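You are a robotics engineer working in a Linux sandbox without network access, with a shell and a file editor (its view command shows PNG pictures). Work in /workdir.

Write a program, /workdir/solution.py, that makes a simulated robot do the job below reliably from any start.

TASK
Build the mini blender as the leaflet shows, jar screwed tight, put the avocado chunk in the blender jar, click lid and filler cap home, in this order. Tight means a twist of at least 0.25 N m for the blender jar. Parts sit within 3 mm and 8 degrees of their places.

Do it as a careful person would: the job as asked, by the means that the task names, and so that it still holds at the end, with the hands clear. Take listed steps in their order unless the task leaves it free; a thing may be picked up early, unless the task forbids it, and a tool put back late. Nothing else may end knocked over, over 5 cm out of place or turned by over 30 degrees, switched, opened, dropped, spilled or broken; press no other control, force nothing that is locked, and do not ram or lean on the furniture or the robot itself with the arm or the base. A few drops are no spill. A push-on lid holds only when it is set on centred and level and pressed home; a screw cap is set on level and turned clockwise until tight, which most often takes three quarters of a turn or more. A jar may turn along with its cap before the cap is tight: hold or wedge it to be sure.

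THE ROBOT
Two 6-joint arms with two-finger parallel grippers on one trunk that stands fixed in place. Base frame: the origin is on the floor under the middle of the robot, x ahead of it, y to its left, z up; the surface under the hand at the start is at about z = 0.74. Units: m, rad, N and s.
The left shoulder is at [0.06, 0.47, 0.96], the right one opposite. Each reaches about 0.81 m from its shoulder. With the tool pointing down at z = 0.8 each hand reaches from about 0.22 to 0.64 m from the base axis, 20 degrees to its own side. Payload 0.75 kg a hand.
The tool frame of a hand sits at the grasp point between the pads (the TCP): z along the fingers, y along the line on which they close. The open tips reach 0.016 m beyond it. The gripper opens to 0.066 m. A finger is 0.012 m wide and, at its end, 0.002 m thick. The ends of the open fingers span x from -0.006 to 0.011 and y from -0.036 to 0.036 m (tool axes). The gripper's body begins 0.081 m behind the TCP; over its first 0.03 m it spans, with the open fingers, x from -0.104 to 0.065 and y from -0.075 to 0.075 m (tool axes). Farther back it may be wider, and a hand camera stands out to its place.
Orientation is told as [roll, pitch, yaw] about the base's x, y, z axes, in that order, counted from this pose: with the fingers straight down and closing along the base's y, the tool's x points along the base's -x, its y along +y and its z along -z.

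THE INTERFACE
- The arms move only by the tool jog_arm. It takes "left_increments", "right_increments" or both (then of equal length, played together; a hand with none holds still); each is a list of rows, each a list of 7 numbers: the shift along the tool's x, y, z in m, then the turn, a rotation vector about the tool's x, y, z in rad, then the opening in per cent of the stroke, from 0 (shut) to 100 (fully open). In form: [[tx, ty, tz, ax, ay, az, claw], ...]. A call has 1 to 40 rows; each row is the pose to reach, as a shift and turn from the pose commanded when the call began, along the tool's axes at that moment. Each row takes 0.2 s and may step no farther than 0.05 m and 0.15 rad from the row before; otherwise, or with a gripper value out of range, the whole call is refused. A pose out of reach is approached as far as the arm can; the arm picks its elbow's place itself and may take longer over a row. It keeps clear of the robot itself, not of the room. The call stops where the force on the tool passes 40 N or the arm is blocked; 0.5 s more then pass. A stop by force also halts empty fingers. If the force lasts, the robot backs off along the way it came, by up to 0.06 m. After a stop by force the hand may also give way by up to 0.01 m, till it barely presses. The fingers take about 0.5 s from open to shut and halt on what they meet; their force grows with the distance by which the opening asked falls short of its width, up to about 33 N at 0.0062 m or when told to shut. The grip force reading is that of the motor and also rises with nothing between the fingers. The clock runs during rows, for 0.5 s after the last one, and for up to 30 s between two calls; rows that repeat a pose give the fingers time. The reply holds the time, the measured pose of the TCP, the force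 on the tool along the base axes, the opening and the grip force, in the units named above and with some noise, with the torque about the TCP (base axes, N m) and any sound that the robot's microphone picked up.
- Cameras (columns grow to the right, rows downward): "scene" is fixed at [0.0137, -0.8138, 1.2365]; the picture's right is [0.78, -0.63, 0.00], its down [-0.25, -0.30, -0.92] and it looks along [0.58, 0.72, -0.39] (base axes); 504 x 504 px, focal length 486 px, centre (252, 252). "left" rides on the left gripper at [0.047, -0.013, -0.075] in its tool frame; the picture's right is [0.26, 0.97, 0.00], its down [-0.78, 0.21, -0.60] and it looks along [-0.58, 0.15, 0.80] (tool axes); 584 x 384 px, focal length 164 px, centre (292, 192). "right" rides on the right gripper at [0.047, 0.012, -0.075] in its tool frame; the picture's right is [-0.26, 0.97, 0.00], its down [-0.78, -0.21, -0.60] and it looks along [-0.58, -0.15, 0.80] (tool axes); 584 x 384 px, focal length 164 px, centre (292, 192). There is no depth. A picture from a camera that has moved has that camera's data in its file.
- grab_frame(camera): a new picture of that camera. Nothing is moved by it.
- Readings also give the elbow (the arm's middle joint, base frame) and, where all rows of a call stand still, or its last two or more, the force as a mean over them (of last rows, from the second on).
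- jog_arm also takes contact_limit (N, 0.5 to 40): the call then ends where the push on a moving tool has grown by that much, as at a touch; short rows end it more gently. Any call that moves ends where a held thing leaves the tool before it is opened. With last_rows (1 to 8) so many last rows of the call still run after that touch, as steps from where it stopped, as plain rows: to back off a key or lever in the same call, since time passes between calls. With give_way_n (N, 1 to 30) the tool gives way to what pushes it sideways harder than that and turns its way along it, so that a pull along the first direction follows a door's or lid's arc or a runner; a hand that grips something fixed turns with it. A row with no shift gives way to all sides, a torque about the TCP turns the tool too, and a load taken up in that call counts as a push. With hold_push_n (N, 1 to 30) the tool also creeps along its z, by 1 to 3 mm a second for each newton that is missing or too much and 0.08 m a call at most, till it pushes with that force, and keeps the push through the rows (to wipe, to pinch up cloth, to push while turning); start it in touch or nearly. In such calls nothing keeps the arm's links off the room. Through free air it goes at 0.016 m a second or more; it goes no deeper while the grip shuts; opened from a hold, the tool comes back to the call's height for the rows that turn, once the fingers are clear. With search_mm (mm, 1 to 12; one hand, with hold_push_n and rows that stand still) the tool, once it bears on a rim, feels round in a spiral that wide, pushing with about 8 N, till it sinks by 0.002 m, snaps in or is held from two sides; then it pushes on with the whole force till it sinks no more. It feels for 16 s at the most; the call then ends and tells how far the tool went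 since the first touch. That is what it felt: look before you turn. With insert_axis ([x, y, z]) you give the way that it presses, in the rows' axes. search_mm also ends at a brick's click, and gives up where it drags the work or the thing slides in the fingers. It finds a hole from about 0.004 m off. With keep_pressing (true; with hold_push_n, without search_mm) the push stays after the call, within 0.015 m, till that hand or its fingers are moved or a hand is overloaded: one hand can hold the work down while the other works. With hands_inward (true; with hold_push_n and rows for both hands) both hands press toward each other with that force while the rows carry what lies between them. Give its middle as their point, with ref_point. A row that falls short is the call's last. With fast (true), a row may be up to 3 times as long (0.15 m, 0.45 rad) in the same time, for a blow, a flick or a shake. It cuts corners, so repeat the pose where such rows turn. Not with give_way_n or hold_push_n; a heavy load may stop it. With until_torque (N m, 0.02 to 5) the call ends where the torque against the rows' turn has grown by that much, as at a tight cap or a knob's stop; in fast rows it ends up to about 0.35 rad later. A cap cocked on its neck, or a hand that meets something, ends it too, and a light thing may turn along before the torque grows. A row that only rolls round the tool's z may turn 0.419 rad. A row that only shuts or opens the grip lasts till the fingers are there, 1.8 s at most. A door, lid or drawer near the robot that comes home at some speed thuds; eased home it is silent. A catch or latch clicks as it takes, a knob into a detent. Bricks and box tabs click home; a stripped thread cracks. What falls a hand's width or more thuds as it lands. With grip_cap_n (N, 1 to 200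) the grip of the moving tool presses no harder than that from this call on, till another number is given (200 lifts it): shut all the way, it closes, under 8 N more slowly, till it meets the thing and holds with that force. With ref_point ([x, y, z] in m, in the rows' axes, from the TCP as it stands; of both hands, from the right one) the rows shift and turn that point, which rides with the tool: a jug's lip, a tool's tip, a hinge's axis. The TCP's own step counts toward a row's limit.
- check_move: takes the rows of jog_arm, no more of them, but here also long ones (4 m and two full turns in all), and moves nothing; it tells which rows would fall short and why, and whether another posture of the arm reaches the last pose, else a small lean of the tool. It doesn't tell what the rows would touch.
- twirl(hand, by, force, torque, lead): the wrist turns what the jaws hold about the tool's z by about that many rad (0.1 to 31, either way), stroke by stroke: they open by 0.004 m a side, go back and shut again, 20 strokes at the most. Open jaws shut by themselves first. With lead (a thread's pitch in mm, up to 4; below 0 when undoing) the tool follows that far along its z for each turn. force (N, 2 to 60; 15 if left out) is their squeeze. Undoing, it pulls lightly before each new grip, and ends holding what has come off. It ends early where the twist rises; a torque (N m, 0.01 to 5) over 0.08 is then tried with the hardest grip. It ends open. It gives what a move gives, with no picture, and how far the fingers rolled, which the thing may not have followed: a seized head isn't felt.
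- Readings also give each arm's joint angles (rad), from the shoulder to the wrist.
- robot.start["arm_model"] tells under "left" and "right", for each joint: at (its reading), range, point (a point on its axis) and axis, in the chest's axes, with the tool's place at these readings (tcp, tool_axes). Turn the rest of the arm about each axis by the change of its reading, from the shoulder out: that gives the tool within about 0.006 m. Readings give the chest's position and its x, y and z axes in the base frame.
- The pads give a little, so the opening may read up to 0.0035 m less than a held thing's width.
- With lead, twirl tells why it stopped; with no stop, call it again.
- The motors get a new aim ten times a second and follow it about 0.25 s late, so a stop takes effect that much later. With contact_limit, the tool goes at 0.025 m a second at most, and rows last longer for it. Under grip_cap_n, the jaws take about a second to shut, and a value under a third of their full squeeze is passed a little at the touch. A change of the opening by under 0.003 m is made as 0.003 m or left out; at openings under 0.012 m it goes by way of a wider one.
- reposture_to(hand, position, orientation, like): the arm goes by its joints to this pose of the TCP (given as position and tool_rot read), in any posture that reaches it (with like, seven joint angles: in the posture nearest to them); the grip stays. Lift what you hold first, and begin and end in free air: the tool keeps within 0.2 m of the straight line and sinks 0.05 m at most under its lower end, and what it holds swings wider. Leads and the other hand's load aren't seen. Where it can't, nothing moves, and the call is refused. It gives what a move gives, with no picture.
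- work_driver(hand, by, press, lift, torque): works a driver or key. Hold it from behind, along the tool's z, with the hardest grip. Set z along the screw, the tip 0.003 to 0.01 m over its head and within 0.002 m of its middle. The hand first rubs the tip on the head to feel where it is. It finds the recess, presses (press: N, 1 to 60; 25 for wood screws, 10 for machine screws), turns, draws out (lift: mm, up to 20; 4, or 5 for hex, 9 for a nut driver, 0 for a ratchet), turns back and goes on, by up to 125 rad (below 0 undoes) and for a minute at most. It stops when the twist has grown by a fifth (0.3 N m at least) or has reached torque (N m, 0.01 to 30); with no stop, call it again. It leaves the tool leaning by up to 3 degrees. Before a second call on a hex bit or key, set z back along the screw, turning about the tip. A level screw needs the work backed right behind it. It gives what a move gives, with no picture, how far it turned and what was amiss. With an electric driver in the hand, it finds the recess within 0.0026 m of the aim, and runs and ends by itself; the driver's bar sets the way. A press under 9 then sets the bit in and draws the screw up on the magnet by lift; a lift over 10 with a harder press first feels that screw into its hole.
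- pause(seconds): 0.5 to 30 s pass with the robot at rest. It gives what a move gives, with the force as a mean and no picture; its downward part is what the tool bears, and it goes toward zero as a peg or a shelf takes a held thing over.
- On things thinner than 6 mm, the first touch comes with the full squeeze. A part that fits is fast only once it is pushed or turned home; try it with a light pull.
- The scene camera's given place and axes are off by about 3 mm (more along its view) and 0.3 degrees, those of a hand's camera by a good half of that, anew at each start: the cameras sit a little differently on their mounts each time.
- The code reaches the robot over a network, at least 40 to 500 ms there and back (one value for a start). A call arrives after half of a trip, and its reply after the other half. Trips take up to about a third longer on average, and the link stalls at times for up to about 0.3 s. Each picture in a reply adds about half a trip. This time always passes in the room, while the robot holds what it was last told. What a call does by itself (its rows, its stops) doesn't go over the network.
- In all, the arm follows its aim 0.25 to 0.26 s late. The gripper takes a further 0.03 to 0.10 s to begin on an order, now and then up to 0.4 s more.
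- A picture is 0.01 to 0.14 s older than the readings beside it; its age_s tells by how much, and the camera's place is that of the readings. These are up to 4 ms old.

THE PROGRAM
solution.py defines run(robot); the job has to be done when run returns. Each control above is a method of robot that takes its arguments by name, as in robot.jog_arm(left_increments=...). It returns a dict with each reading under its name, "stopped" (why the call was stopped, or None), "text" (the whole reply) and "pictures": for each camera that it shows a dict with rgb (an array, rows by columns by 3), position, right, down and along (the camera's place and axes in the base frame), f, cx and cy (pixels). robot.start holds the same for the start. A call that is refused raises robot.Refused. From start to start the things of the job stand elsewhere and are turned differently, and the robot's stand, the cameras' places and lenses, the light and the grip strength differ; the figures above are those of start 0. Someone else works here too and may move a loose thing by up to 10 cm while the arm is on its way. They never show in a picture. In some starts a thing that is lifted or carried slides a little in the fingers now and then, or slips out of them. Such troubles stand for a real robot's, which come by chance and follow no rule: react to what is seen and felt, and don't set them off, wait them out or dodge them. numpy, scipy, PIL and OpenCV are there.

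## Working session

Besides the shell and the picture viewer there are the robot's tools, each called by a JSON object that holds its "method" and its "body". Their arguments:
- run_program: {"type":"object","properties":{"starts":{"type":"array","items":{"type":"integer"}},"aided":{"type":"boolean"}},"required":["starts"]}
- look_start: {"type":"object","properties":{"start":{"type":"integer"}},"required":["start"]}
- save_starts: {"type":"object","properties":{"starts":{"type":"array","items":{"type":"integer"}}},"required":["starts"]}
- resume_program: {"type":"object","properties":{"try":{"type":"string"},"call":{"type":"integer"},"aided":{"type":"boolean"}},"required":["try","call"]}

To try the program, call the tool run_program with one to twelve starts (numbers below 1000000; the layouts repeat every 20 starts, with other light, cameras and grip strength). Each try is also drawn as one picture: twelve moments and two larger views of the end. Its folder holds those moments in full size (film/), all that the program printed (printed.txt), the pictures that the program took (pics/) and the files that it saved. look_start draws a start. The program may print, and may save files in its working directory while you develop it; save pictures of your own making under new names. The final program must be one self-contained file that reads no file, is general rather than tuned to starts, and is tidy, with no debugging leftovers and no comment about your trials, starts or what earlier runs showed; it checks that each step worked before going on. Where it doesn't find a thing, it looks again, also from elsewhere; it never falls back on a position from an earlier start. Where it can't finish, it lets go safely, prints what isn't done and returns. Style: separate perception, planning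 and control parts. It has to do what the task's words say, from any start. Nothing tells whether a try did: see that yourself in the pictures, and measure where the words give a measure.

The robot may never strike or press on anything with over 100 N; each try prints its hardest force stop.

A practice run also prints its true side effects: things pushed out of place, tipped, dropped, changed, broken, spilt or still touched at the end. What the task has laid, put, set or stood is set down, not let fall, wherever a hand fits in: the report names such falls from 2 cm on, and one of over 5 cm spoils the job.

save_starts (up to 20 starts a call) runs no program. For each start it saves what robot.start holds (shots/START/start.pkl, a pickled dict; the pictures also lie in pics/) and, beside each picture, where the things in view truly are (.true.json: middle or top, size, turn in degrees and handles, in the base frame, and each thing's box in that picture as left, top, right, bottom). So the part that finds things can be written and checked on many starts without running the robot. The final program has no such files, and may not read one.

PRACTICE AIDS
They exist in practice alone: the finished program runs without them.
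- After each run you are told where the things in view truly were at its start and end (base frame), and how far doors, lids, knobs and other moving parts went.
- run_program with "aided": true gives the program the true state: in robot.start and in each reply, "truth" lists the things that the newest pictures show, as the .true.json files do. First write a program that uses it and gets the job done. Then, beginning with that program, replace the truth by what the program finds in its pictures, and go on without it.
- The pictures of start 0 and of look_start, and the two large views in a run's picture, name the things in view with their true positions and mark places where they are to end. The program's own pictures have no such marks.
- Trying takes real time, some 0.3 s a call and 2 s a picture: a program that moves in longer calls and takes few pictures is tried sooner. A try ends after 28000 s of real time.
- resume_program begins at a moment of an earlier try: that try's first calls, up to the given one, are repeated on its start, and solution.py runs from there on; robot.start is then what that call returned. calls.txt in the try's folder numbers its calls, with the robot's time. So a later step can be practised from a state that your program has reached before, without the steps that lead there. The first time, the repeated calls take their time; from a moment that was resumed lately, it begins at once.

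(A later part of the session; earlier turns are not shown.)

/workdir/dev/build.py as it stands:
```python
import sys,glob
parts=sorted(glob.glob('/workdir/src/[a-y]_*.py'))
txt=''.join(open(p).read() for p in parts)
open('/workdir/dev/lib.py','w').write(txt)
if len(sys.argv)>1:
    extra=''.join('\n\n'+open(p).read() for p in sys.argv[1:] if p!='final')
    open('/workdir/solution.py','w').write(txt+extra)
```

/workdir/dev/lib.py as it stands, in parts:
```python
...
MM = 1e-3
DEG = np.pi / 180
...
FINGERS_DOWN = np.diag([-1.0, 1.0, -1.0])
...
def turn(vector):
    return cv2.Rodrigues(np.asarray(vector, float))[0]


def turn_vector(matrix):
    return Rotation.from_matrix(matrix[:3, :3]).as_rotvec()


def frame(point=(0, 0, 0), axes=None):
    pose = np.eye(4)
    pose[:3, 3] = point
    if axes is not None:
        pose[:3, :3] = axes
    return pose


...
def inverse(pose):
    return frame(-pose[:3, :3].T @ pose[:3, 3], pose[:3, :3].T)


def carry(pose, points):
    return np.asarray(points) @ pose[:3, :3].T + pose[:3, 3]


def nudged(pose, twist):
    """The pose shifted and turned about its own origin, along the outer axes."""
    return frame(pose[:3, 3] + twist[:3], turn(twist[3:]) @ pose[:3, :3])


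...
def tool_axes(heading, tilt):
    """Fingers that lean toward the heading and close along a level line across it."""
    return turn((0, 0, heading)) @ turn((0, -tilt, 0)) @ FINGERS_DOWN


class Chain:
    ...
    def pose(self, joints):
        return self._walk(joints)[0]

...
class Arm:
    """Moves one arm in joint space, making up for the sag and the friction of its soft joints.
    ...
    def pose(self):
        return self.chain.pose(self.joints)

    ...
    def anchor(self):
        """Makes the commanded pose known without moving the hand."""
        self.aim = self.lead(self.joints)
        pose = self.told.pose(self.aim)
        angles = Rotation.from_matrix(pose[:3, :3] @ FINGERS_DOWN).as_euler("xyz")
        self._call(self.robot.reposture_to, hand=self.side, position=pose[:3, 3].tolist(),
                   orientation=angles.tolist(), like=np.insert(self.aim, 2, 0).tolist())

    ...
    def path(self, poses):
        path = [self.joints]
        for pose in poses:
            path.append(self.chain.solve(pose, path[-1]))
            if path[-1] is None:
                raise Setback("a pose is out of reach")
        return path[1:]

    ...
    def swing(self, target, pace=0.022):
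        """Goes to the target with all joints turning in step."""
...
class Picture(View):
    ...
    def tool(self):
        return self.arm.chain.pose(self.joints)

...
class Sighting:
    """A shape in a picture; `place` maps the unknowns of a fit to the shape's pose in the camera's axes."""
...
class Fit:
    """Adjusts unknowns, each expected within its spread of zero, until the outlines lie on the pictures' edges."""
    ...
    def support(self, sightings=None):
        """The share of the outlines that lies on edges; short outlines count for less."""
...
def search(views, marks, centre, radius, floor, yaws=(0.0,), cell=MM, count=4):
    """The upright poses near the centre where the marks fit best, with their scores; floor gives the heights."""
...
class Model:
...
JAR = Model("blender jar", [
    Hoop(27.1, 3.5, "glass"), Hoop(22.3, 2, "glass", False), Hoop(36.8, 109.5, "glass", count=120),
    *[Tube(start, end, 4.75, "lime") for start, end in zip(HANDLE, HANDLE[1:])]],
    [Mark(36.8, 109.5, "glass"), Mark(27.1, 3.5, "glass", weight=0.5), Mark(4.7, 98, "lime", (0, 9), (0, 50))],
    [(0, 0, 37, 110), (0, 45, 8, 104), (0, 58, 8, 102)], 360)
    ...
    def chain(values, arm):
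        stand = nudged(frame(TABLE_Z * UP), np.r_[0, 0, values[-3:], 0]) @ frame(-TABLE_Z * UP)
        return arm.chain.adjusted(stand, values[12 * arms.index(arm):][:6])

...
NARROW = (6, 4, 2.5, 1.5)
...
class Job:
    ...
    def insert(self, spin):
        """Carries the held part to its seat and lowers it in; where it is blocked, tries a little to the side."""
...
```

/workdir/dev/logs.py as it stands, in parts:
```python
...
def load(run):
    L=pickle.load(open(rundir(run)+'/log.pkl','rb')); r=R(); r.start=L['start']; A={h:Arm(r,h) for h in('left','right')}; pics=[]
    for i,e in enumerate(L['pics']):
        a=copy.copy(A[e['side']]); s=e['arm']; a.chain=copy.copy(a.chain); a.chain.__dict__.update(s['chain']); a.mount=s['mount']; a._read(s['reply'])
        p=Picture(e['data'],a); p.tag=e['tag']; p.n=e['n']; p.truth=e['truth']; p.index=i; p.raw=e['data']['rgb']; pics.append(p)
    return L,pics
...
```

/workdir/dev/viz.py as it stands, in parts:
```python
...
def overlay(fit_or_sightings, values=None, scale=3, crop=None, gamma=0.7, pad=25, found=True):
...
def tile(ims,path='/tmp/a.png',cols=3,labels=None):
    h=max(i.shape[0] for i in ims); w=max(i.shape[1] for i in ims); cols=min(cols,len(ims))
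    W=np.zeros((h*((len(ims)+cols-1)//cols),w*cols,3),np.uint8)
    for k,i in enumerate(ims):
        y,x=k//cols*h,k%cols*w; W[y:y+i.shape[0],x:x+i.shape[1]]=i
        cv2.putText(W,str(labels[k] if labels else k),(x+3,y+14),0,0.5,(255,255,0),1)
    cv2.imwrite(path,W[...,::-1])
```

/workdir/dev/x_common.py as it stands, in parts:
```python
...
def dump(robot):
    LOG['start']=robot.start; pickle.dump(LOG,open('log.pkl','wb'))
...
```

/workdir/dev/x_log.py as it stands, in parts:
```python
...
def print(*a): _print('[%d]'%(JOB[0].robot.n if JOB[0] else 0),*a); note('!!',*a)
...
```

```bash
cd /workdir; for s in 1 2 4; do echo "--- $s"; cut -c1-150 runs/025_start$s/notes.txt | head -34; done
```

```text
--- 1
[0] ===== Look over the table t=0
[39] cal 0.06
[39] cal 0.83
[47] ===== Fit the drive coupling t=134
[47] place [323.1 -11.8 740. ] from [469.1  18.2 740. ]
[51] see #20 blender base 0.82 [-1.2 -0.5  0.7] err [-1.2 -0.5  0.7] -1 tilt 0/0
[51] place [323.1 -12.3 740.7] from [467.8  17.7 740.7]
[66] haul err [27.3  3.1 -0.4]
[68] MOVED mini blender base [0.375, -0.012, 0.782] -> [0.38, -0.01, 0.782] yaw -92.0 -92.0 tilt 0
[69] MOVED mini blender base [0.38, -0.01, 0.782] -> [0.406, -0.017, 0.782] yaw -92.0 -95.0 tilt 0
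[70] stack #21 blender base 0.10 0.10 [-0.8  0.7  0.2] on [0. 0. 0.] err [-35.7   5.1   0.9] 2 tilt 0/0
[70] FIND blender base
[78] plan left tilt 12 roll 0 room 18 [0.]
[81] !! Fit the drive coupling: the robot refused a move (row 9 steps farther than a row can; nothing moved).
[83] place [323.1 -12.6 740. ] from [430.  -22.6 740. ]
[88] see #24 blender base 0.83 [-2.5  0.3 -0.4] err [-2.5  0.3 -0.4] -0 tilt 0/0
[88] place [323.1 -12.3 739.6] from [427.5 -22.3 739.6]
[95] unsettled [ 46.6 -74.6  44.8]
[96] MOVED mini blender base [0.407, -0.017, 0.782] -> [0.41, -0.008, 0.782] yaw -94.0 -90.0 tilt 0
[99] unsettled [ 50.8 -78.7  47.7]
[101] !! Fit the drive coupling: the fingers missed the base.
[103] place [323.1 -12.3 739.6] from [427.5 -22.3 739.6]
[107] see #25 blender base 0.79 [ 5.2 10.9 -0.2] err [-2.4  0.3 -0.6] -1 tilt 0/0
[111] see #26 blender base 0.77 [-0.3  0.4 -0.2] err [-2.7  0.7 -0.8] -0 tilt 0/0
[111] place [323.1 -11.1 739.2] from [432.4 -11.1 739.2]
[118] unsettled [-3.8  2.3 -1. ]
[122] unsettled [-1.8  1.5  0.6]
[133] haul err [49.8 -1.4  0.3]
[135] MOVED mini blender base [0.404, -0.018, 0.782] -> [0.408, -0.02, 0.782] yaw -94.0 -95.0 tilt 0
[136] MOVED mini blender base [0.408, -0.02, 0.782] -> [0.439, -0.027, 0.782] yaw -95.0 -94.0 tilt 0
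[137] stack #27 blender base 0.08 0.08 [-0.7 -0.4 -0.1] on [0. 0. 0.] err [-36.4   6.3  -1. ] -1 tilt 0/0
[137] FIND blender base
[138] MOVED mini blender base [0.439, -0.027, 0.782] -> [0.464, -0.021, 0.782] yaw -94.0 -89.0 tilt 0
[138] stopped: stopped in row 4 (right hand): the force on the tool passed its limit at 40 N (the readings are from after the stop); the commanded pos
--- 2
[0] ===== Look over the table t=0
[39] cal 0.30
[39] cal 0.83
[42] MOVED jar collar [0.4, 0.097, 0.762] -> [0.338, 0.157, 0.762] yaw -30.0 -34.0 tilt 0
[47] ===== Fit the drive coupling t=141
[47] place [320.4 -37.7 740. ] from [466.4 -77.7 740. ]
[52] see #20 blender base 0.80 [ 1.8 -0.2  0.1] err [ 1.8 -0.2  0.1] -0 tilt 0/0
[52] place [320.4 -37.9 740.1] from [468.2 -77.9 740.1]
[68] haul err [33.5 -7.2 -0.1]
[71] MOVED mini blender base [0.396, -0.045, 0.782] -> [0.403, -0.04, 0.782] yaw -89.0 -87.0 tilt 0
[71] stopped: stopped in row 3 (right hand): the force on the tool passed its limit at 40 N (the readings are from after the stop); the commanded pose
[72] !! Fit the drive coupling: the arm was stopped on its way.
[74] place [320.4 -41.9 740.1] from [419.8 -41.9 740.1]
[78] see #21 blender base 0.81 [6.1 3.1 0. ] err [ 1.5 -0.2  0.1] -0 tilt 0/0
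[82] see #22 blender base 0.82 [-0.  -0.1  0.2] err [ 1.5 -0.3  0.3] -0 tilt 0/0
[82] place [320.4 -38.9 740.3] from [425.8 -38.9 740.3]
[97] haul err [37.4 -0.5 -0.2]
[100] MOVED mini blender base [0.397, -0.048, 0.782] -> [0.449, -0.056, 0.782] yaw -91.0 -91.0 tilt 0
[101] stack #23 blender base 0.08 0.08 [ 0.5  0.3 -0.4] on [0. 0. 0.] err [-48.8   7.5  -0.1] -1 tilt 0/0
[101] FIND blender base
[102] MOVED mini blender base [0.449, -0.056, 0.782] -> [0.496, -0.053, 0.782] yaw -91.0 -83.0 tilt 0
[105] plan right tilt 15 roll 0 room 18 [330.]
[108] MOVED blender jar [0.457, -0.323, 0.799] -> [0.448, -0.347, 0.799] yaw -96.0 -102.0 tilt 0
[108] MOVED avocado chunk [0.332, -0.224, 0.757] -> [0.331, -0.237, 0.757] yaw 109.0 105.0 tilt 0
[108] MOVED jar lid [0.36, -0.334, 0.755] -> [0.352, -0.347, 0.755] yaw -96.0 -100.0 tilt 0
[108] MOVED filler cap [0.28, -0.336, 0.754] -> [0.271, -0.344, 0.754] yaw -96.0 -100.0 tilt 0
[108] MOVED mini blender base [0.496, -0.053, 0.782] -> [0.541, -0.102, 0.782] yaw -83.0 -87.0 tilt 0
[108] stopped: stopped in row 18 (right hand): the force on the tool passed its limit at 42 N (the readings are from after the stop); the commanded po
[109] !! Fit the drive coupling: the arm was stopped on its way.
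[111] place [320.4 -40.1 740. ] from [517.2 -50.1 740. ]
[115] see #26 blender base 0.09 [0.1 2.1 0.1] err [-45.1  52.6   0.1] 4 tilt 0/0
[115] FIND blender base
[122] see #29 blender base 0.82 [ 2.1  0.  -0.1] err [ 2.1  0.  -0.1] 0 tilt 0/0
[122] place [320.4 -40.5 739.9] from [ 564.5 -100.5  739.9]
--- 4
[0] ===== Look over the table t=0
[39] cal 0.12
[39] cal 0.84
[47] ===== Fit the drive coupling t=136
[47] place [319.3 -12.5 740. ] from [465.3 -27.5 740. ]
[52] see #20 blender base 0.83 [ 1.2  0.2 -0.6] err [ 1.2  0.2 -0.6] 0 tilt 0/0
[52] place [319.3 -12.3 739.4] from [466.5 -27.3 739.4]
[69] haul err [32.   0.3 -0.7]
[71] MOVED mini blender base [0.379, -0.006, 0.782] -> [0.385, -0.011, 0.782] yaw -86.0 -86.0 tilt 0
[72] MOVED mini blender base [0.385, -0.011, 0.782] -> [0.416, -0.007, 0.782] yaw -86.0 -84.0 tilt 0
[73] stack #21 blender base 0.08 0.08 [ 1.5 -1.1  0.2] on [0. 0. 0.] err [-35.   -1.9  -0.4] -1 tilt 0/0
[73] FIND blender base
[74] MOVED mini blender base [0.416, -0.007, 0.782] -> [0.433, 0.005, 0.782] yaw -84.0 -86.0 tilt 0
[74] stopped: stopped in row 3 (right hand): the force on the tool passed its limit at 40 N (the readings are from after the stop); the commanded pose
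[75] !! Fit the drive coupling: the arm was stopped on its way.
[77] cpu 8
```

```bash
cd /workdir && cut -c1-130 runs/025_start3/notes.txt | grep -v "^\[[0-9]*\] \(press\|heard\)" | sed -n '1,200p' | awk '/===== Fit the sealing/{f=1} f'
```

```text
[259] ===== Fit the sealing ring t=423
[259] plan left tilt 0 roll 0 room 86 [330.]
[262] see #42 sealing ring 1.00 [0.7 1.  0.2] err [0.7 1.  0.2] tilt 0/0
[275] held #43 1.00 [-0.5 -0.2  0.8] [-0.2  0.8  0. ] w30.4 
[280] held #44 0.98 [-0.4 -0.   1.8] [-0.  -2.4  0. ] w30.4 err [4.4 0.5 1. ] tilt 0/0
[280] stack #44 jar collar 0.73 0.63 [-0.3 -0.2  0.1] on [-0.5 -0.5 72. ] err [ 3.7 -1.2  1.4] -3 tilt 0/0
[282] held #45 0.96 [-0.1  0.3 -0.2] [ 0.  2. -0.] w30.4 err [ 4.3 -0.1 -0.7] tilt 0/2
[282] stack #45 jar collar 0.72 0.54 [-0.   0.  -0.1] on [ 0.1 -0.3 72. ] err [ 4.2 -1.1  1.3] -2 tilt 0/0
[293] lower [-0.1  0.7 -1.6] F12 w30.6
[299] stack #46 sealing ring 0.70 0.94 [0.2 0.1 0.3] on [ 0.  -0.4 92.7] err [ 4.3 -0.   1.3] tilt 3/0
[299] ===== Fit the beater t=477
[299] plan left tilt 0 roll 0 room 212 [150.]
[303] see #47 beater 0.88 [-0.5 -0.2  0.2] err [0.5 0.8 0.2] 1 tilt 0/0
[310] held #48 0.57 [ 0.1 -0.3 -1.5] [ 0.5  2.1 -0.7] w12.6 
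[314] held #49 0.30 [ 1.7  1.4 -0.2] [-0.  -0.4  1.8] w12.6 err [ 3.2  0.2 -0.5] 1 tilt 0/1
[314] stack #49 spindle plate 0.67 0.77 [ 0.1 -0.1 -0. ] on [ 0.1 -0.  86.5] err [ 4.5 -0.8  0.6] tilt 0/0
[316] held #50 0.32 [ 0.5  0.  -1. ] [-0.1 -1.5  0.3] w12.6 err [ 3.3  0.2 -0.5] 1 tilt 0/0
[316] stack #50 spindle plate 0.68 0.80 [-0.1 -0.   0.3] on [ 0.  -0.  86.5] err [ 4.3 -1.   0.9] tilt 0/0
[324] lower [ 0.2 -0.6  3.9] F13 w12.6
[339] lower [0.7 0.7 0.1] F14 w5.0
[346] stack #51 beater 0.68 0.68 [ 0.1  0.2 -0.2] on [  1.3  -1.3 105.4] err [3.8 0.1 1.6] 0 tilt 1/0
[346] ===== Fit the blender jar t=544
[346] plan right tilt 24 roll -7 room 76 [15.]
[350] see #52 blender jar 0.57 [ 5.3  1.6 -0.3] err [ 6.3  2.6 -0.3] 1 tilt 0/0
[356] held #53 0.50 [-3.1  1.3  0.3] [ 0.2 -1.   3.7] w2.9 
[360] held #54 0.30 [ 1.8 -2.  -1.6] [0.9 0.6 0.3] w2.9 err [ 3.   0.5 -0.5] 4 tilt 0/1
[360] stack #54 jar collar 0.61 0.50 [0.1 0.4 0.2] on [-0.5 -1.1 72.2] err [ 3.  -0.8  2.1] 4 tilt 1/0
[362] held #55 0.34 [-0.7 -3.7 -1.8] [ 0.8 -0.1 -2.3] w2.9 err [ 4.1 -0.8  0.9] -0 tilt 0/0
[362] stack #55 jar collar 0.63 0.54 [-0.2  0.2  0.1] on [-0.1 -1.2 72.2] err [ 3.  -1.1  2.1] 3 tilt 1/0
[371] lower [0.3 0.2 5.8] F11 w2.8
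[373] held #56 0.35 [-0.6 -1.1  0.4] [ 1.2  0.5 -0.7] w2.8 err [ 5.4 -2.2  2.9] 2 tilt 0/2
[373] stack #56 jar collar 0.66 0.54 [ 0.2  0.3 -0.2] on [-0.1 -0.7 72.2] err [ 3.3 -1.6  2. ] 3 tilt 1/0
[379] unsettled [-0.3 -0.1 -2.7]
[384] lower [0.4 0.2 5.7] F12 w2.8
[386] held #57 0.34 [ 0.9 -0.7 -1. ] [0.3 0.4 0.3] w2.8 err [ 6.7 -1.8  1.7] 3 tilt 0/3
[386] stack #57 jar collar 0.63 0.54 [ 0.2 -0.1 -0. ] on [ 0.1 -0.4 72.2] err [ 3.6 -1.5  2. ] 3 tilt 1/0
[393] lower [ 0.3 -0.8  6.2] F9 w2.8
[395] held #58 0.33 [-0.5 -0.3  0.2] [ 0.  -0.2 -0.4] w2.8 err [ 6.2 -2.   2.3] 2 tilt 0/3
[395] stack #58 jar collar 0.66 0.54 [-0.1  0.1 -0.1] on [-0.  -0.4 72.2] err [ 3.2 -1.5  1.9] 3 tilt 1/0
[401] unsettled [0.9 0.4 1.9]
[407] lower [0.  0.5 6.8] F11 w2.8
[409] held #59 0.32 [ 0.8 -1.1 -0.6] [0.5 0.2 0.1] w2.8 err [ 6.  -1.7  1.9] 2 tilt 0/3
[409] stack #59 jar collar 0.64 0.54 [ 0.2  0.3 -0. ] on [-0.1 -0.4 72.2] err [ 3.2 -1.2  1.9] 3 tilt 1/0
[415] unsettled [0.5 0.4 1. ]
[421] lower [ 0.9 -1.1  7.3] F8 w2.8
[423] held #60 0.31 [-0.6 -0.9 -0.7] [ 0.2 -0.3 -0. ] w2.8 err [ 5.9 -3.3  1.9] 3 tilt 0/4
[423] stack #60 jar collar 0.65 0.56 [-0.4 -0.  -0.1] on [-0.2 -0.6 72.2] err [ 3.7 -0.5  1.8] 3 tilt 1/0
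[430] lower [ 1.6 -0.   7.2] F8 w2.8
[430] !! Fit the blender jar: it does not go in.
[438] lower [ 2.  -0.4  5.2] F9 w2.8
[440] MOVED blender jar [0.502, -0.131, 0.802] -> [0.5, -0.128, 0.799] yaw -93.0 -92.0 tilt 0
[443] plan right tilt 24 roll -7 room 78 [15.]
[446] see #61 blender jar 0.63 [-2.2  8.8  0.2] err [ 6.8  2.9 -0.2] 1 tilt 0/0
[446] plan right tilt 25 roll -7 room 78 [15.]
[448] see #62 blender jar 0.67 [-0.2  0.2 -0.1] err [ 6.6  3.2 -0.3] 1 tilt 0/0
[454] held #63 0.44 [-2.9  3.3 -0.3] [-0.4 -0.8  4.6] w2.6 
[458] held #64 0.33 [ 2.8  0.2 -1.1] [0.6 1.5 1.6] w2.5 err [ 4.4  0.2 -1.3] 5 tilt 0/2
[458] stack #64 jar collar 0.64 0.54 [0.6 0.  0.3] on [-0.5 -1.  72.2] err [ 4.2 -0.9  2.1] 3 tilt 1/0
[460] held #65 0.36 [ 0.  -3.8 -2.3] [ 0.7 -0.2 -1.9] w2.5 err [3.9 0.9 0.4] -0 tilt 0/1
[460] stack #65 jar collar 0.61 0.54 [-0.3  0.2 -0.1] on [-0.5 -0.9 72.2] err [ 3.8 -0.8  2. ] 4 tilt 2/0
[466] unsettled [-0.2  0.3  1.5]
[473] lower [ 1.8 -0.8  1.8] F9 w2.6
[479] stack #66 blender jar 0.47 0.37 [0.5 0.3 0.1] on [  0.    0.6 104. ] err [4.  0.7 2.5] -1 tilt 1/0
[479] ===== Screw the jar tight t=731
[486] stack #67 blender jar 0.52 0.44 [-0.2 -0.8  0.7] on [  0.1   0.1 103. ] err [4.1 0.  2.2] -1 tilt 1/0
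[495] lower [1.5 1.6 7. ] F12 w51.4
[527] lower [1.4 0.5 2.8] F10 w51.1
[555] stack #68 blender jar 0.58 0.56 [-0.6 -0.4 -0.1] on [ 0.1 -0.3 98.1] err [5.2 0.2 2.1] 1 tilt 0/0
[555] twists 36 [-0.03, -0.06, -0.02, -0.04, -0.02, -0.02, 0.02, 0.63] max early 0.01
[555] ===== Put the avocado chunk in t=862
[555] plan left tilt 6 roll -20 room 6 []
[560] see #69 avocado chunk 0.59 [ 3.3 -1.7 -0.2] err [ 3.3 -0.7 -0.2] 5 tilt 0/0
[568] unsettled [ 0.4  0.1 -1. ]
[570] held #70 0.66 [-0.6 -1.9  1.5] [-0.3  1.1 -0.1] w26.6 
[575] held #71 0.58 [-0.  -0.1  0.1] [-0.2  0.1  0.4] w26.6 err [4.4 1.1 0.7] 5 tilt 6/6
[575] stack #71 blender jar 0.61 0.53 [ 0.3 -0.2  0.1] on [ 0.4 -0.4 98.1] err [5.8 0.1 2.3] -0 tilt 0/0
[579] MOVED avocado chunk [0.367, 0.08, 0.923] -> [0.358, 0.079, 0.873] yaw 138.0 141.0 tilt 44
[582] stack #72 blender jar 0.61 0.60 [-0.1  0.2  0.1] on [ 0.7 -0.6 98. ] err [6.  0.6 2.3] 0 tilt 0/0
[582] green 0.72
[582] ===== Fit the jar lid t=907
[582] plan right tilt 27 roll -30 room 33 [45.]
[587] see #73 jar lid 0.77 [ 4.  -0.1  0.2] err [5.  0.9 0.2] tilt 0/0
[594] unsettled [0.3 0.6 0.6]
[596] held #74 0.85 [-0.4 -0.1  0.4] [ 0.  -0.4 -0.1] w37.9 
[600] held #75 0.76 [ 0.2 -0.  -0.1] [-0.1  1.5  0.2] w37.9 err [ 5.6  1.5 -0.5] tilt 0/0
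[600] stack #75 blender jar 0.49 0.28 [ 0.1 -0.7 -0.8] on [ 0.5  0.3 97.9] err [6.  0.6 1.4] 1 tilt 0/0
[602] held #76 0.80 [ 0.  -0.  -0.1] [-0.1  1.   0.3] w37.9 err [4.4 0.2 0.1] tilt 0/0
[608] unsettled [ 0.3  0.1 -1.2]
[611] MOVED avocado chunk [0.358, 0.079, 0.873] -> [0.358, 0.073, 0.872] yaw 142.0 134.0 tilt 39
[612] lower [-0.2  1.2 -0.4] F11 w37.9
[625] unsettled [-0.3 -0.4  0.9]
[629] lower [ 0.6 -0.   0.6] F12 w53.9
[636] stack #77 jar lid 0.58 0.74 [-0.2  0.9 -0.7] on [  0.7   1.3 200.3] err [ 4.5  1.1 -0.4] tilt 0/0
[636] ===== Fit the filler cap t=986
[636] plan left tilt 30 roll 0 room 58 [15.]
[642] see #78 filler cap 1.00 [ 5.6 -1.9  0.6] err [ 6.6 -0.9  0.6] tilt 0/0
[650] unsettled [-0.3  0.3  0.5]
[655] held #79 0.99 [-1.1  0.  -0.5] [-0.2 -1.4  0.4] w28.6 
[659] held #80 0.94 [-0.5 -0.   0.5] [ 0.5 -0.4 -1.1] w28.6 err [ 4.8 -1.   0.4] tilt 1/0
[659] stack #80 jar lid 0.53 0.81 [-0.4 -0.1  0.8] on [  0.6  -0.4 201.2] err [ 4.6 -0.7  1.3] tilt 0/0
[661] held #81 0.89 [-0.3  0.1  0.5] [ 0.5  0.  -1. ] w28.6 err [ 5.4 -0.3  0.5] tilt 1/1
[661] stack #81 jar lid 0.58 0.94 [-0.3  0.3  0.3] on [  0.5  -0.4 201.1] err [ 4.5 -0.5  1.5] tilt 0/0
[668] lower [-0.2 -0.2 -0.5] F11 w28.6
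[682] lower [ 0.8 -0.7  0.9] F12 w12.5
[689] stack #82 filler cap 0.56 0.97 [-0.8  1.   0.4] on [ -0.5  -0.7 217.9] err [4.1 0.5 2.2] tilt 1/0
[689] ===== Clear the hands t=1068
[691] !! The job is done.
[691] cpu 38
```

```bash
cd /workdir && python3 - <<'E'
import sys; sys.path.insert(0,'dev')
from logs import *
L,pics=load('025_start4')
np.set_printoptions(precision=3)
for c in L['calls']:
    if 54<=c[0]<=74 and 'time_s' in c[4]:
        r=c[4]; ex=[l for l in r['text'].split('\n') if not l.startswith(('left_','right_','chest','time_s','right joints','left joints'))]
        print(c[0],len(c[3].get('right_increments',[])),r['time_s'],r['right_position'],r['right_tool_rot'],r['right_wrist_force'],r['right_joint angles'],[e[:230] for e in ex])
print(pics[0].arm.told.limits)
E
```

```text
54 2 151.4 [0.3856, -0.0313, 0.788] [0.009, -0.241, -0.035] [-2.6, -4.2, 1.0] [1.005, 0.798, 0.0, 1.276, -0.248, 0.951, 1.171] []
55 5 153.2 [0.3855, -0.0337, 0.7609] [-0.004, -0.237, -0.032] [-2.3, -3.9, 1.1] [1.005, 0.85, 0.0, 1.278, -0.262, 0.911, 1.185] []
56 2 154.3 [0.3862, -0.0312, 0.7634] [0.011, -0.242, -0.033] [1.6, 2.0, -2.0] [1.005, 0.845, 0.0, 1.278, -0.258, 0.902, 1.185] []
57 3 155.8 [0.3863, -0.0317, 0.7637] [0.009, -0.241, -0.033] [2.6, 3.8, -0.6] [1.004, 0.843, 0.0, 1.278, -0.257, 0.904, 1.183] []
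58 3 157.2 [0.3844, -0.033, 0.7635] [0.009, -0.25, -0.031] [7.1, 6.0, 0.0] [1.009, 0.834, 0.0, 1.3, -0.272, 0.89, 1.197] []
59 3 158.5 [0.3721, -0.0367, 0.7635] [0.005, -0.255, -0.056] [9.0, 3.4, -0.6] [1.028, 0.81, 0.0, 1.351, -0.29, 0.876, 1.257] []
60 3 159.8 [0.3579, -0.0375, 0.7636] [0.005, -0.245, -0.07] [9.5, 1.9, -0.2] [1.049, 0.791, 0.0, 1.389, -0.286, 0.869, 1.292] []
61 3 161.1 [0.3418, -0.0352, 0.7634] [0.003, -0.243, -0.08] [11.4, 1.2, 0.7] [1.08, 0.777, 0.0, 1.417, -0.288, 0.867, 1.337] []
62 3 162.4 [0.32, -0.0292, 0.7631] [0.002, -0.243, -0.072] [12.0, 0.1, 0.0] [1.124, 0.764, 0.0, 1.443, -0.297, 0.864, 1.381] []
63 3 163.7 [0.2994, -0.0239, 0.7626] [0.0, -0.241, -0.053] [10.6, 1.3, 0.5] [1.166, 0.754, 0.0, 1.464, -0.298, 0.86, 1.407] []
64 3 165.0 [0.2794, -0.0184, 0.7625] [0.0, -0.234, -0.035] [6.9, 0.9, 0.1] [1.206, 0.747, 0.0, 1.48, -0.293, 0.86, 1.426] ["right hand out of reach, approached as far as the arm can: row 3 (row 3: the arm would meet the robot's body; short by 0.006 m and 0.0 rad)"]
65 3 165.9 [0.2745, -0.0166, 0.7623] [0.0, -0.232, -0.028] [5.5, -0.6, 0.5] [1.215, 0.747, 0.0, 1.48, -0.29, 0.86, 1.426] ["right hand out of reach, approached as far as the arm can: row 1 (row 1: the arm would meet the robot's body; short by 0.004 m and 0.0 rad)"]
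66 3 166.8 [0.2736, -0.0162, 0.7626] [0.0, -0.231, -0.028] [5.4, -0.6, 1.2] [1.216, 0.745, 0.0, 1.48, -0.288, 0.86, 1.426] ["right hand out of reach, approached as far as the arm can: row 1 (row 1: the arm would meet the robot's body; short by 0.006 m and 0.0 rad)"]
67 3 167.7 [0.2729, -0.0161, 0.7626] [0.0, -0.231, -0.026] [4.3, -1.0, 0.0] [1.218, 0.745, 0.0, 1.482, -0.288, 0.86, 1.426] ["right hand out of reach, approached as far as the arm can: row 1 (row 1: the arm would meet the robot's body; short by 0.008 m and 0.0 rad)"]
68 3 168.6 [0.2722, -0.0157, 0.7627] [0.0, -0.229, -0.026] [5.6, 0.0, -0.6] [1.22, 0.745, 0.0, 1.482, -0.286, 0.86, 1.426] ["right hand out of reach, approached as far as the arm can: row 1 (row 1: the arm would meet the robot's body; short by 0.004 m and 0.017 rad)"]
69 3 169.9 [0.2718, -0.0157, 0.7626] [0.002, -0.241, -0.026] [3.8, -1.9, 3.7] [1.225, 0.744, 0.0, 1.489, -0.304, 0.853, 1.443] []
70 4 171.4 [0.321, -0.0144, 0.7579] [-0.037, -0.201, 0.058] [-4.0, -1.8, 0.1] [1.124, 0.826, 0.0, 1.332, -0.241, 0.932, 1.208] []
71 3 172.7 [0.339, -0.0231, 0.7593] [-0.037, -0.216, 0.014] [-2.2, -2.2, 0.4] [1.091, 0.826, 0.0, 1.328, -0.258, 0.932, 1.229] []
72 12 175.8 [0.3975, -0.0144, 0.8203] [-0.071, -0.178, 0.084] [-2.1, 1.8, -1.0] [0.998, 0.88, 0.0, 0.993, -0.195, 1.222, 0.983] []
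74 15 177.5 [0.4327, 0.0047, 0.8358] [-0.078, -0.178, 0.129] [5.6, 9.3, 4.3] [0.965, 1.065, 0.0, 0.578, -0.185, 1.442, 0.86] ['right hand out of reach, approached as far as the arm can: row 2 (row 2: joint 2 at its end (1 is at the shoulder); short by 0.004 m and 0.0 rad)', 'stops so far: 1, the hardest at 40 N', 'stopped in row 3 (right hand): the force on the tool passed its limit at 40 N (the readings are from after the stop); the commanded pose is now the measured one']
[[-3.054  3.054]
 [-1.815  1.222]
 [ 0.035  3.107]
 [-3.054  3.054]
 [-1.833  2.199]
 [-3.054  3.054]]
```

```bash
cd /workdir && cat > dev/x7.py <<'E'
import re,pickle
def run(robot):
    a=Arm(robot,'left'); a.anchor(); b=Arm(robot,'right'); b.anchor(); b.swing(frame(b.chain.shoulder+(0.27,0,0.02),FINGERS_DOWN)); back=inverse(a.told.pose(a.aim)); out=[]
    def row(P):
        s=back@P; return [*map(float,s[:3,3]),*map(float,turn_vector(s)),100.0]
    for z in (0.77,0.9):
      for y in (0.0,0.1,0.2,0.3):
        for head,tilt,roll in ((0,0,0),(-90,0,0),(-170,0,0),(80,0,0),(0,25,0),(-50,30,0),(-50,30,90)):
            R=tool_axes(head*DEG,tilt*DEG)@turn((0,0,roll*DEG))
            r=robot.check_move(left_increments=[row(frame((0.36,y+0.05,z),R)),row(frame((0.36,y,z),R)),row(frame((0.08,y,z),R))])
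            out.append((z,y,head,tilt,roll,r['text']))
    pickle.dump(out,open('probe.pkl','wb')); print(out[0][-1][-500:])
E
python3 dev/build.py dev/x7.py
```

```text
(no output)
```

{"method": "run_program", "body": {"starts": [4], "aided": true}}

```text
start 4: the program ran to its end; ended at 17 s after 59 calls; force stops 0; side effects: none; picture: runs/026_start4/film.png
truly, at the start (base frame, m): jar collar middle [0.4, 0.147, 0.762], turned -30.0 degrees; spindle plate middle [0.495, 0.252, 0.758], turned -70.0 degrees; sealing ring middle [0.487, 0.145, 0.748], turned -90.0 degrees; drive coupling middle [0.32, 0.137, 0.751], turned -90.0 degrees; speed knob middle [0.406, 0.264, 0.753], turned -17.0 degrees; blunt beater middle [0.322, 0.199, 0.752], turned -174.0 degrees; blender jar middle [0.448, -0.262, 0.799], turned -92.0 degrees; avocado chunk middle [0.317, -0.17, 0.757], turned 113.0 degrees; blender jar top [0.447, -0.277, 0.759], turned 88.0 degrees; jar lid middle [0.352, -0.278, 0.755], turned -92.0 degrees; filler cap middle [0.272, -0.285, 0.754], turned -92.0 degrees; mini blender base middle [0.445, -0.028, 0.782], turned -90.0 degrees; blue drying tray middle [0.405, 0.197, 0.747], turned -90.0 degrees; pink drying tray middle [0.374, -0.229, 0.746], turned -92.0 degrees; yellow t-shirt middle [0.621, 0.233, 0.771], its own corners (two of the hem, then the upper outer ends) [[0.701, 0.237, 0.741], [0.629, 0.229, 0.741], [0.573, 0.331, 0.741], [0.677, 0.156, 0.741]], the middle of its top edge [0.538, 0.256, 0.746], 21% lying open
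truly, at the end (base frame, m): jar collar middle [0.4, 0.147, 0.762], turned -30.0 degrees; spindle plate middle [0.495, 0.252, 0.758], turned -70.0 degrees; sealing ring middle [0.487, 0.145, 0.748], turned -90.0 degrees; drive coupling middle [0.32, 0.137, 0.751], turned -90.0 degrees; speed knob middle [0.406, 0.264, 0.753], turned -17.0 degrees; blunt beater middle [0.322, 0.199, 0.752], turned -174.0 degrees; blender jar middle [0.448, -0.262, 0.799], turned -92.0 degrees; avocado chunk middle [0.317, -0.17, 0.757], turned 113.0 degrees; blender jar top [0.447, -0.277, 0.759], turned 88.0 degrees; jar lid middle [0.352, -0.278, 0.755], turned -92.0 degrees; filler cap middle [0.272, -0.285, 0.754], turned -92.0 degrees; mini blender base middle [0.445, -0.028, 0.782], turned -90.0 degrees; blue drying tray middle [0.405, 0.197, 0.747], turned -90.0 degrees; pink drying tray middle [0.374, -0.229, 0.746], turned -92.0 degrees; hair towel middle [0.602, -0.511, 0.761], its own corners [[0.678, -0.435, 0.743], [0.61, -0.492, 0.743], [0.463, -0.457, 0.778], [0.566, -0.634, 0.746]], 28% lying open; brush cushion middle [0.483, -0.747, 0.746], turned -5.0 degrees
left hand would fall short: row 3 (row 3: the arm would meet the robot's body; short by 0.127 m and 0.0 rad; no clear posture reaches the last pose from here)
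```

```bash
cd /workdir && python3 - <<'E'
import sys,re; sys.path.insert(0,'dev')
from logs import *
np.set_printoptions(precision=3)
for z,y,head,tilt,roll,t in pickle.load(open('runs/026_start4/probe.pkl','rb')):
    m=re.search(r'row 3: ([^;]*); short by ([\d.]+) m and ([\d.]+)',t)
    if not m: print(z,y,head,tilt,roll,t[:110]); continue
    R_=tool_axes(head*DEG,tilt*DEG)@turn((0,0,roll*DEG)); P=frame((0.08+float(m[2]),y,z),R_)
    print(z,y,head,tilt,roll,'x %.3f'%P[0,3],m[1][-10:],m[3],'wrist',carry(P,(0,0,-0.2)), 'more' if 'row 2' in t or 'row 1' in t else '')
L,pics=load(24); c=pics[0].arm.told; print(np.linalg.norm(c.tool[:3,3]-c.points[4]), c.points)
E
```

```text
0.77 0.0 0 0 0 x 0.207 bot's body 0.0 wrist [0.207 0.    0.97 ] 
0.77 0.0 -90 0 0 x 0.239 bot's body 0.0 wrist [0.239 0.    0.97 ] 
0.77 0.0 -170 0 0 x 0.215 bot's body 0.0 wrist [0.215 0.    0.97 ] 
0.77 0.0 80 0 0 x 0.242 bot's body 0.0 wrist [0.242 0.    0.97 ] 
0.77 0.0 0 25 0 x 0.272 bot's body 0.0 wrist [0.187 0.    0.951] 
0.77 0.0 -50 30 0 x 0.271 bot's body 0.0 wrist [0.207 0.077 0.943] 
0.77 0.0 -50 30 90 x 0.266 bot's body 0.0 wrist [0.202 0.077 0.943] 
0.77 0.1 0 0 0 x 0.205 bot's body 0.0 wrist [0.205 0.1   0.97 ] 
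0.77 0.1 -90 0 0 x 0.239 bot's body 0.0 wrist [0.239 0.1   0.97 ] 
0.77 0.1 -170 0 0 x 0.215 bot's body 0.0 wrist [0.215 0.1   0.97 ] 
0.77 0.1 80 0 0 x 0.242 bot's body 0.0 wrist [0.242 0.1   0.97 ] 
0.77 0.1 0 25 0 x 0.273 bot's body 0.0 wrist [0.188 0.1   0.951] 
0.77 0.1 -50 30 0 left hand would fall short: row 1, 3 (row 1: the arm can't take that pose from this posture; short by 0.008 m 
0.77 0.1 -50 30 90 left hand would fall short: row 1, 3 (row 1: the arm can't take that pose from this posture; short by 0.003 m 
0.77 0.2 0 0 0 x 0.207 bot's body 0.0 wrist [0.207 0.2   0.97 ] 
0.77 0.2 -90 0 0 x 0.239 bot's body 0.0 wrist [0.239 0.2   0.97 ] 
0.77 0.2 -170 0 0 x 0.215 bot's body 0.0 wrist [0.215 0.2   0.97 ] 
0.77 0.2 80 0 0 x 0.242 bot's body 0.0 wrist [0.242 0.2   0.97 ] 
0.77 0.2 0 25 0 x 0.273 bot's body 0.0 wrist [0.188 0.2   0.951] 
0.77 0.2 -50 30 0 left hand would fall short: row 1, 3 (row 1: the arm can't take that pose from this posture; short by 0.028 m 
0.77 0.2 -50 30 90 left hand would fall short: row 1, 2, 3 (row 1: the arm can't take that pose from this posture; short by 0.033
0.77 0.3 0 0 0 x 0.207 bot's body 0.0 wrist [0.207 0.3   0.97 ] 
0.77 0.3 -90 0 0 x 0.239 bot's body 0.0 wrist [0.239 0.3   0.97 ] 
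0.77 0.3 -170 0 0 x 0.215 bot's body 0.0 wrist [0.215 0.3   0.97 ] 
0.77 0.3 80 0 0 x 0.242 bot's body 0.0 wrist [0.242 0.3   0.97 ] 
0.77 0.3 0 25 0 x 0.273 bot's body 0.0 wrist [0.188 0.3   0.951] 
0.77 0.3 -50 30 0 x 0.271 bot's body 0.0 wrist [0.207 0.377 0.943] 
0.77 0.3 -50 30 90 left hand would fall short: row 1, 2, 3 (row 1: joint 6 at its end (1 is at the shoulder); short by 0.05 m and
0.9 0.0 0 0 0 every row is in reach
0.9 0.0 -90 0 0 every row is in reach
0.9 0.0 -170 0 0 every row is in reach
0.9 0.0 80 0 0 every row is in reach
0.9 0.0 0 25 0 every row is in reach
0.9 0.0 -50 30 0 every row is in reach
0.9 0.0 -50 30 90 every row is in reach
0.9 0.1 0 0 0 every row is in reach
0.9 0.1 -90 0 0 every row is in reach
0.9 0.1 -170 0 0 every row is in reach
0.9 0.1 80 0 0 every row is in reach
0.9 0.1 0 25 0 every row is in reach
0.9 0.1 -50 30 0 every row is in reach
0.9 0.1 -50 30 90 every row is in reach
0.9 0.2 0 0 0 every row is in reach
0.9 0.2 -90 0 0 every row is in reach
0.9 0.2 -170 0 0 every row is in reach
0.9 0.2 80 0 0 every row is in reach
0.9 0.2 0 25 0 every row is in reach
0.9 0.2 -50 30 0 every row is in reach
0.9 0.2 -50 30 90 every row is in reach
0.9 0.3 0 0 0 every row is in reach
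0.9 0.3 -90 0 0 every row is in reach
0.9 0.3 -170 0 0 every row is in reach
0.9 0.3 80 0 0 every row is in reach
0.9 0.3 0 25 0 every row is in reach
0.9 0.3 -50 30 0 every row is in reach
0.9 0.3 -50 30 90 every row is in reach
0.1997310691905493 [[0.06  0.47  0.912]
 [0.06  0.47  0.96 ]
 [0.165 0.326 1.208]
 [0.284 0.165 1.204]
 [0.343 0.084 1.203]
 [0.342 0.086 1.098]]
```

```bash
cd /workdir && python3 dev/logs.py 025_start3 52,53,55,56 "(172,20,472,280)"
```

```text
(no output)
```

View /tmp/a.png

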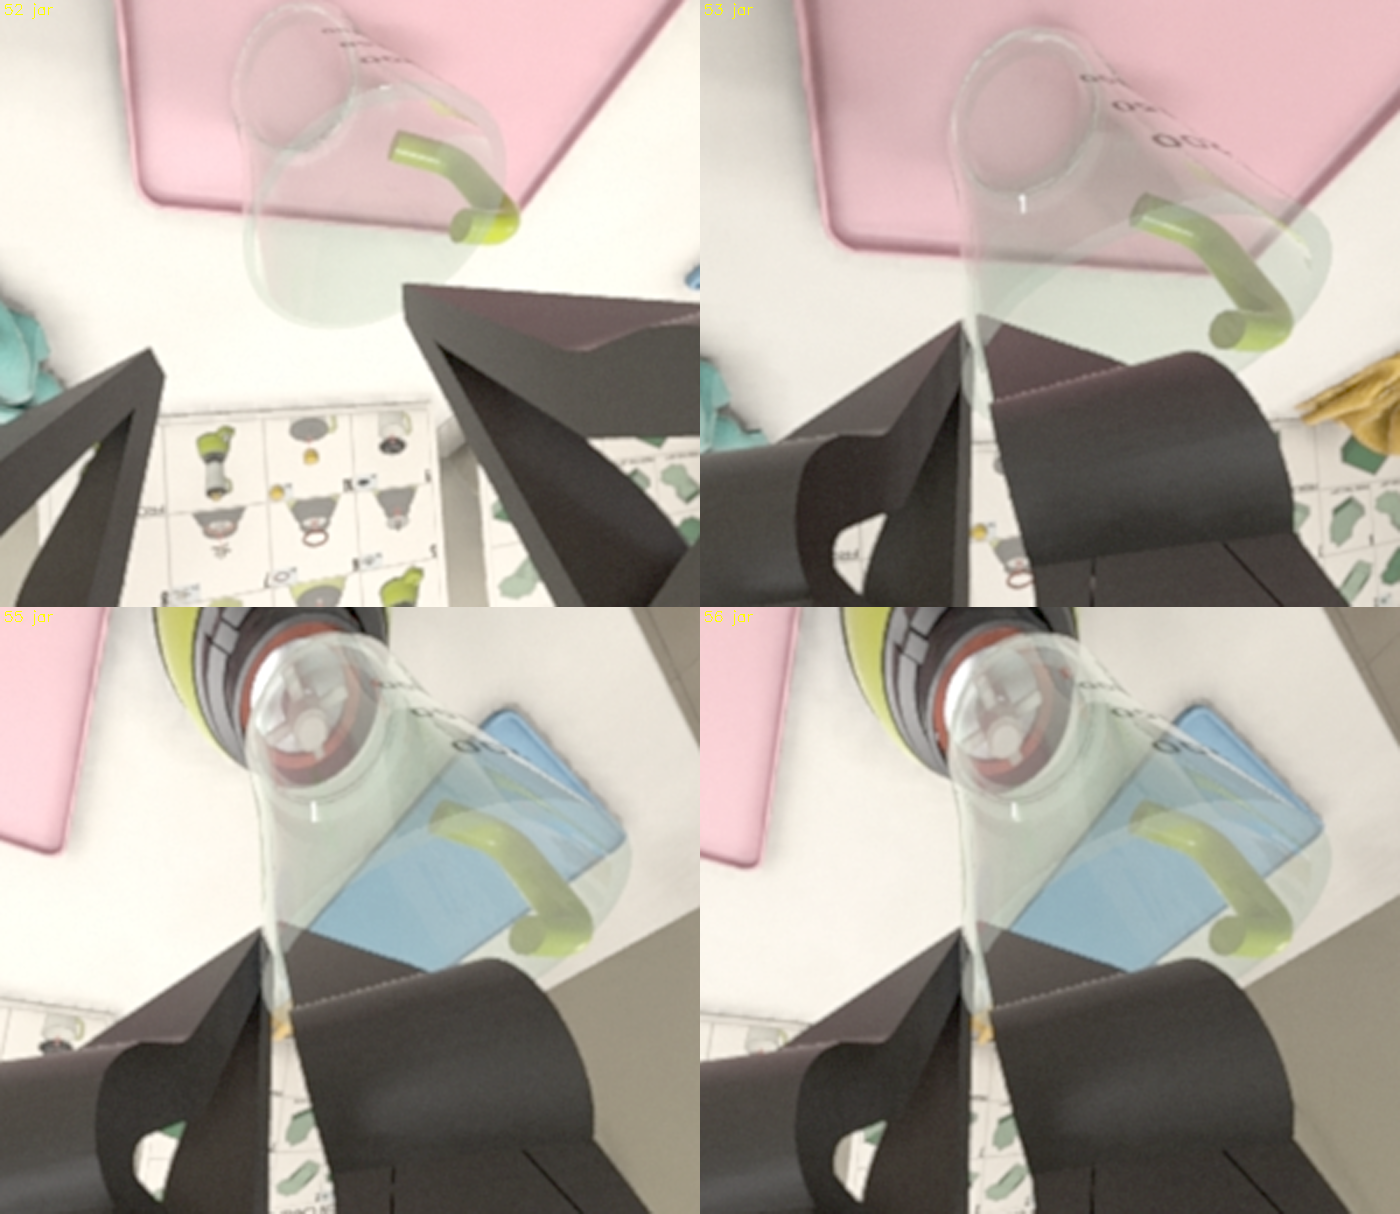

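```bash
cd /workdir && cat > /tmp/j.py <<'E'
import sys; sys.path.insert(0,'dev')
from logs import *
L,pics=load('025_start3'); ims=[]
for i in (53,54,55,56,60,65):
    p=pics[i]; e=L['pics'][i]; h=L['pics'][i+1]['hold'] if L['pics'][i+1]['hold'] else e['hold']; grip=h[1]; view=inverse(p.arm.mount)
    if i==53: grip=L['pics'][54]['hold'][1]
    s=Sighting(p,JAR.shape,lambda v,g=grip: view@nudged(g,v),jitter=(0.1*MM,0.02*DEG)); f=Fit([s],(2*MM,)*3+(1.5*DEG,3*DEG,3*DEG),NARROW)
    P=p.tool@nudged(grip,f.values); t=p.truth
    print(i,'%.2f'%f.support(),1000*carry(P,(0,0,0.015)),t.get('blender jar top'),t['blender jar']['centre'],t['blender jar']['tilt'],t['jar collar']['centre'],1000*e['bench']['loose']['blender base'][:3,3])
    ims+=overlay(f,scale=2.6,crop=(250,10,455,190),gamma=0.9)
tile(ims)
p=pics[55]
for n,(u,v) in dict(white=(230,90),jarwhite=(345,100),blue=(395,72),jarblue=(370,135),dark=(262,50)).items(): print(n,p.rgb[v,u])
p=pics[52]
for n,(u,v) in dict(white=(260,140),jarwhite=(310,140),pink=(250,70),jarpink=(320,100),jar2=(290,95)).items(): print(n,p.rgb[v,u])
E
python3 /tmp/j.py
```

```text
53 0.50 [ 502.8 -145.3  760.1] None [0.503, -0.136, 0.8] 1 [0.37, 0.079, 0.829] [367.7  82.7 741.2]
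54 0.31 [369.   81.5 902.3] None [0.367, 0.094, 0.941] 1 [0.37, 0.079, 0.829] [367.7  82.7 741.2]
55 0.36 [368.7  77.5 882.8] None [0.363, 0.093, 0.92] 0 [0.37, 0.079, 0.829] [367.9  83.1 741.4]
56 0.35 [367.9  80.  880.6] None [0.363, 0.094, 0.918] 2 [0.37, 0.08, 0.829] [367.7  83.3 741.5]
60 0.34 [366.   79.2 884.4] None [0.361, 0.095, 0.922] 4 [0.369, 0.079, 0.829] [368.2  83.8 741.2]
65 0.35 [367.5  78.9 884.8] None [0.364, 0.091, 0.924] 1 [0.369, 0.079, 0.829] [368.4  83.8 741.4]
white [253.5 247.3 230.3]
jarwhite [140.7 153.9 132.7]
blue [ 86.2 123.8 150. ]
jarblue [121.7 155.6 167.8]
dark [154.6 150.5 149.3]
white [253.4 250.5 233.6]
jarwhite [212.8 218.4 194.6]
pink [249.2 187.3 192.4]
jarpink [215.  171.9 170. ]
jar2 [193.5 171.6 164.4]
```

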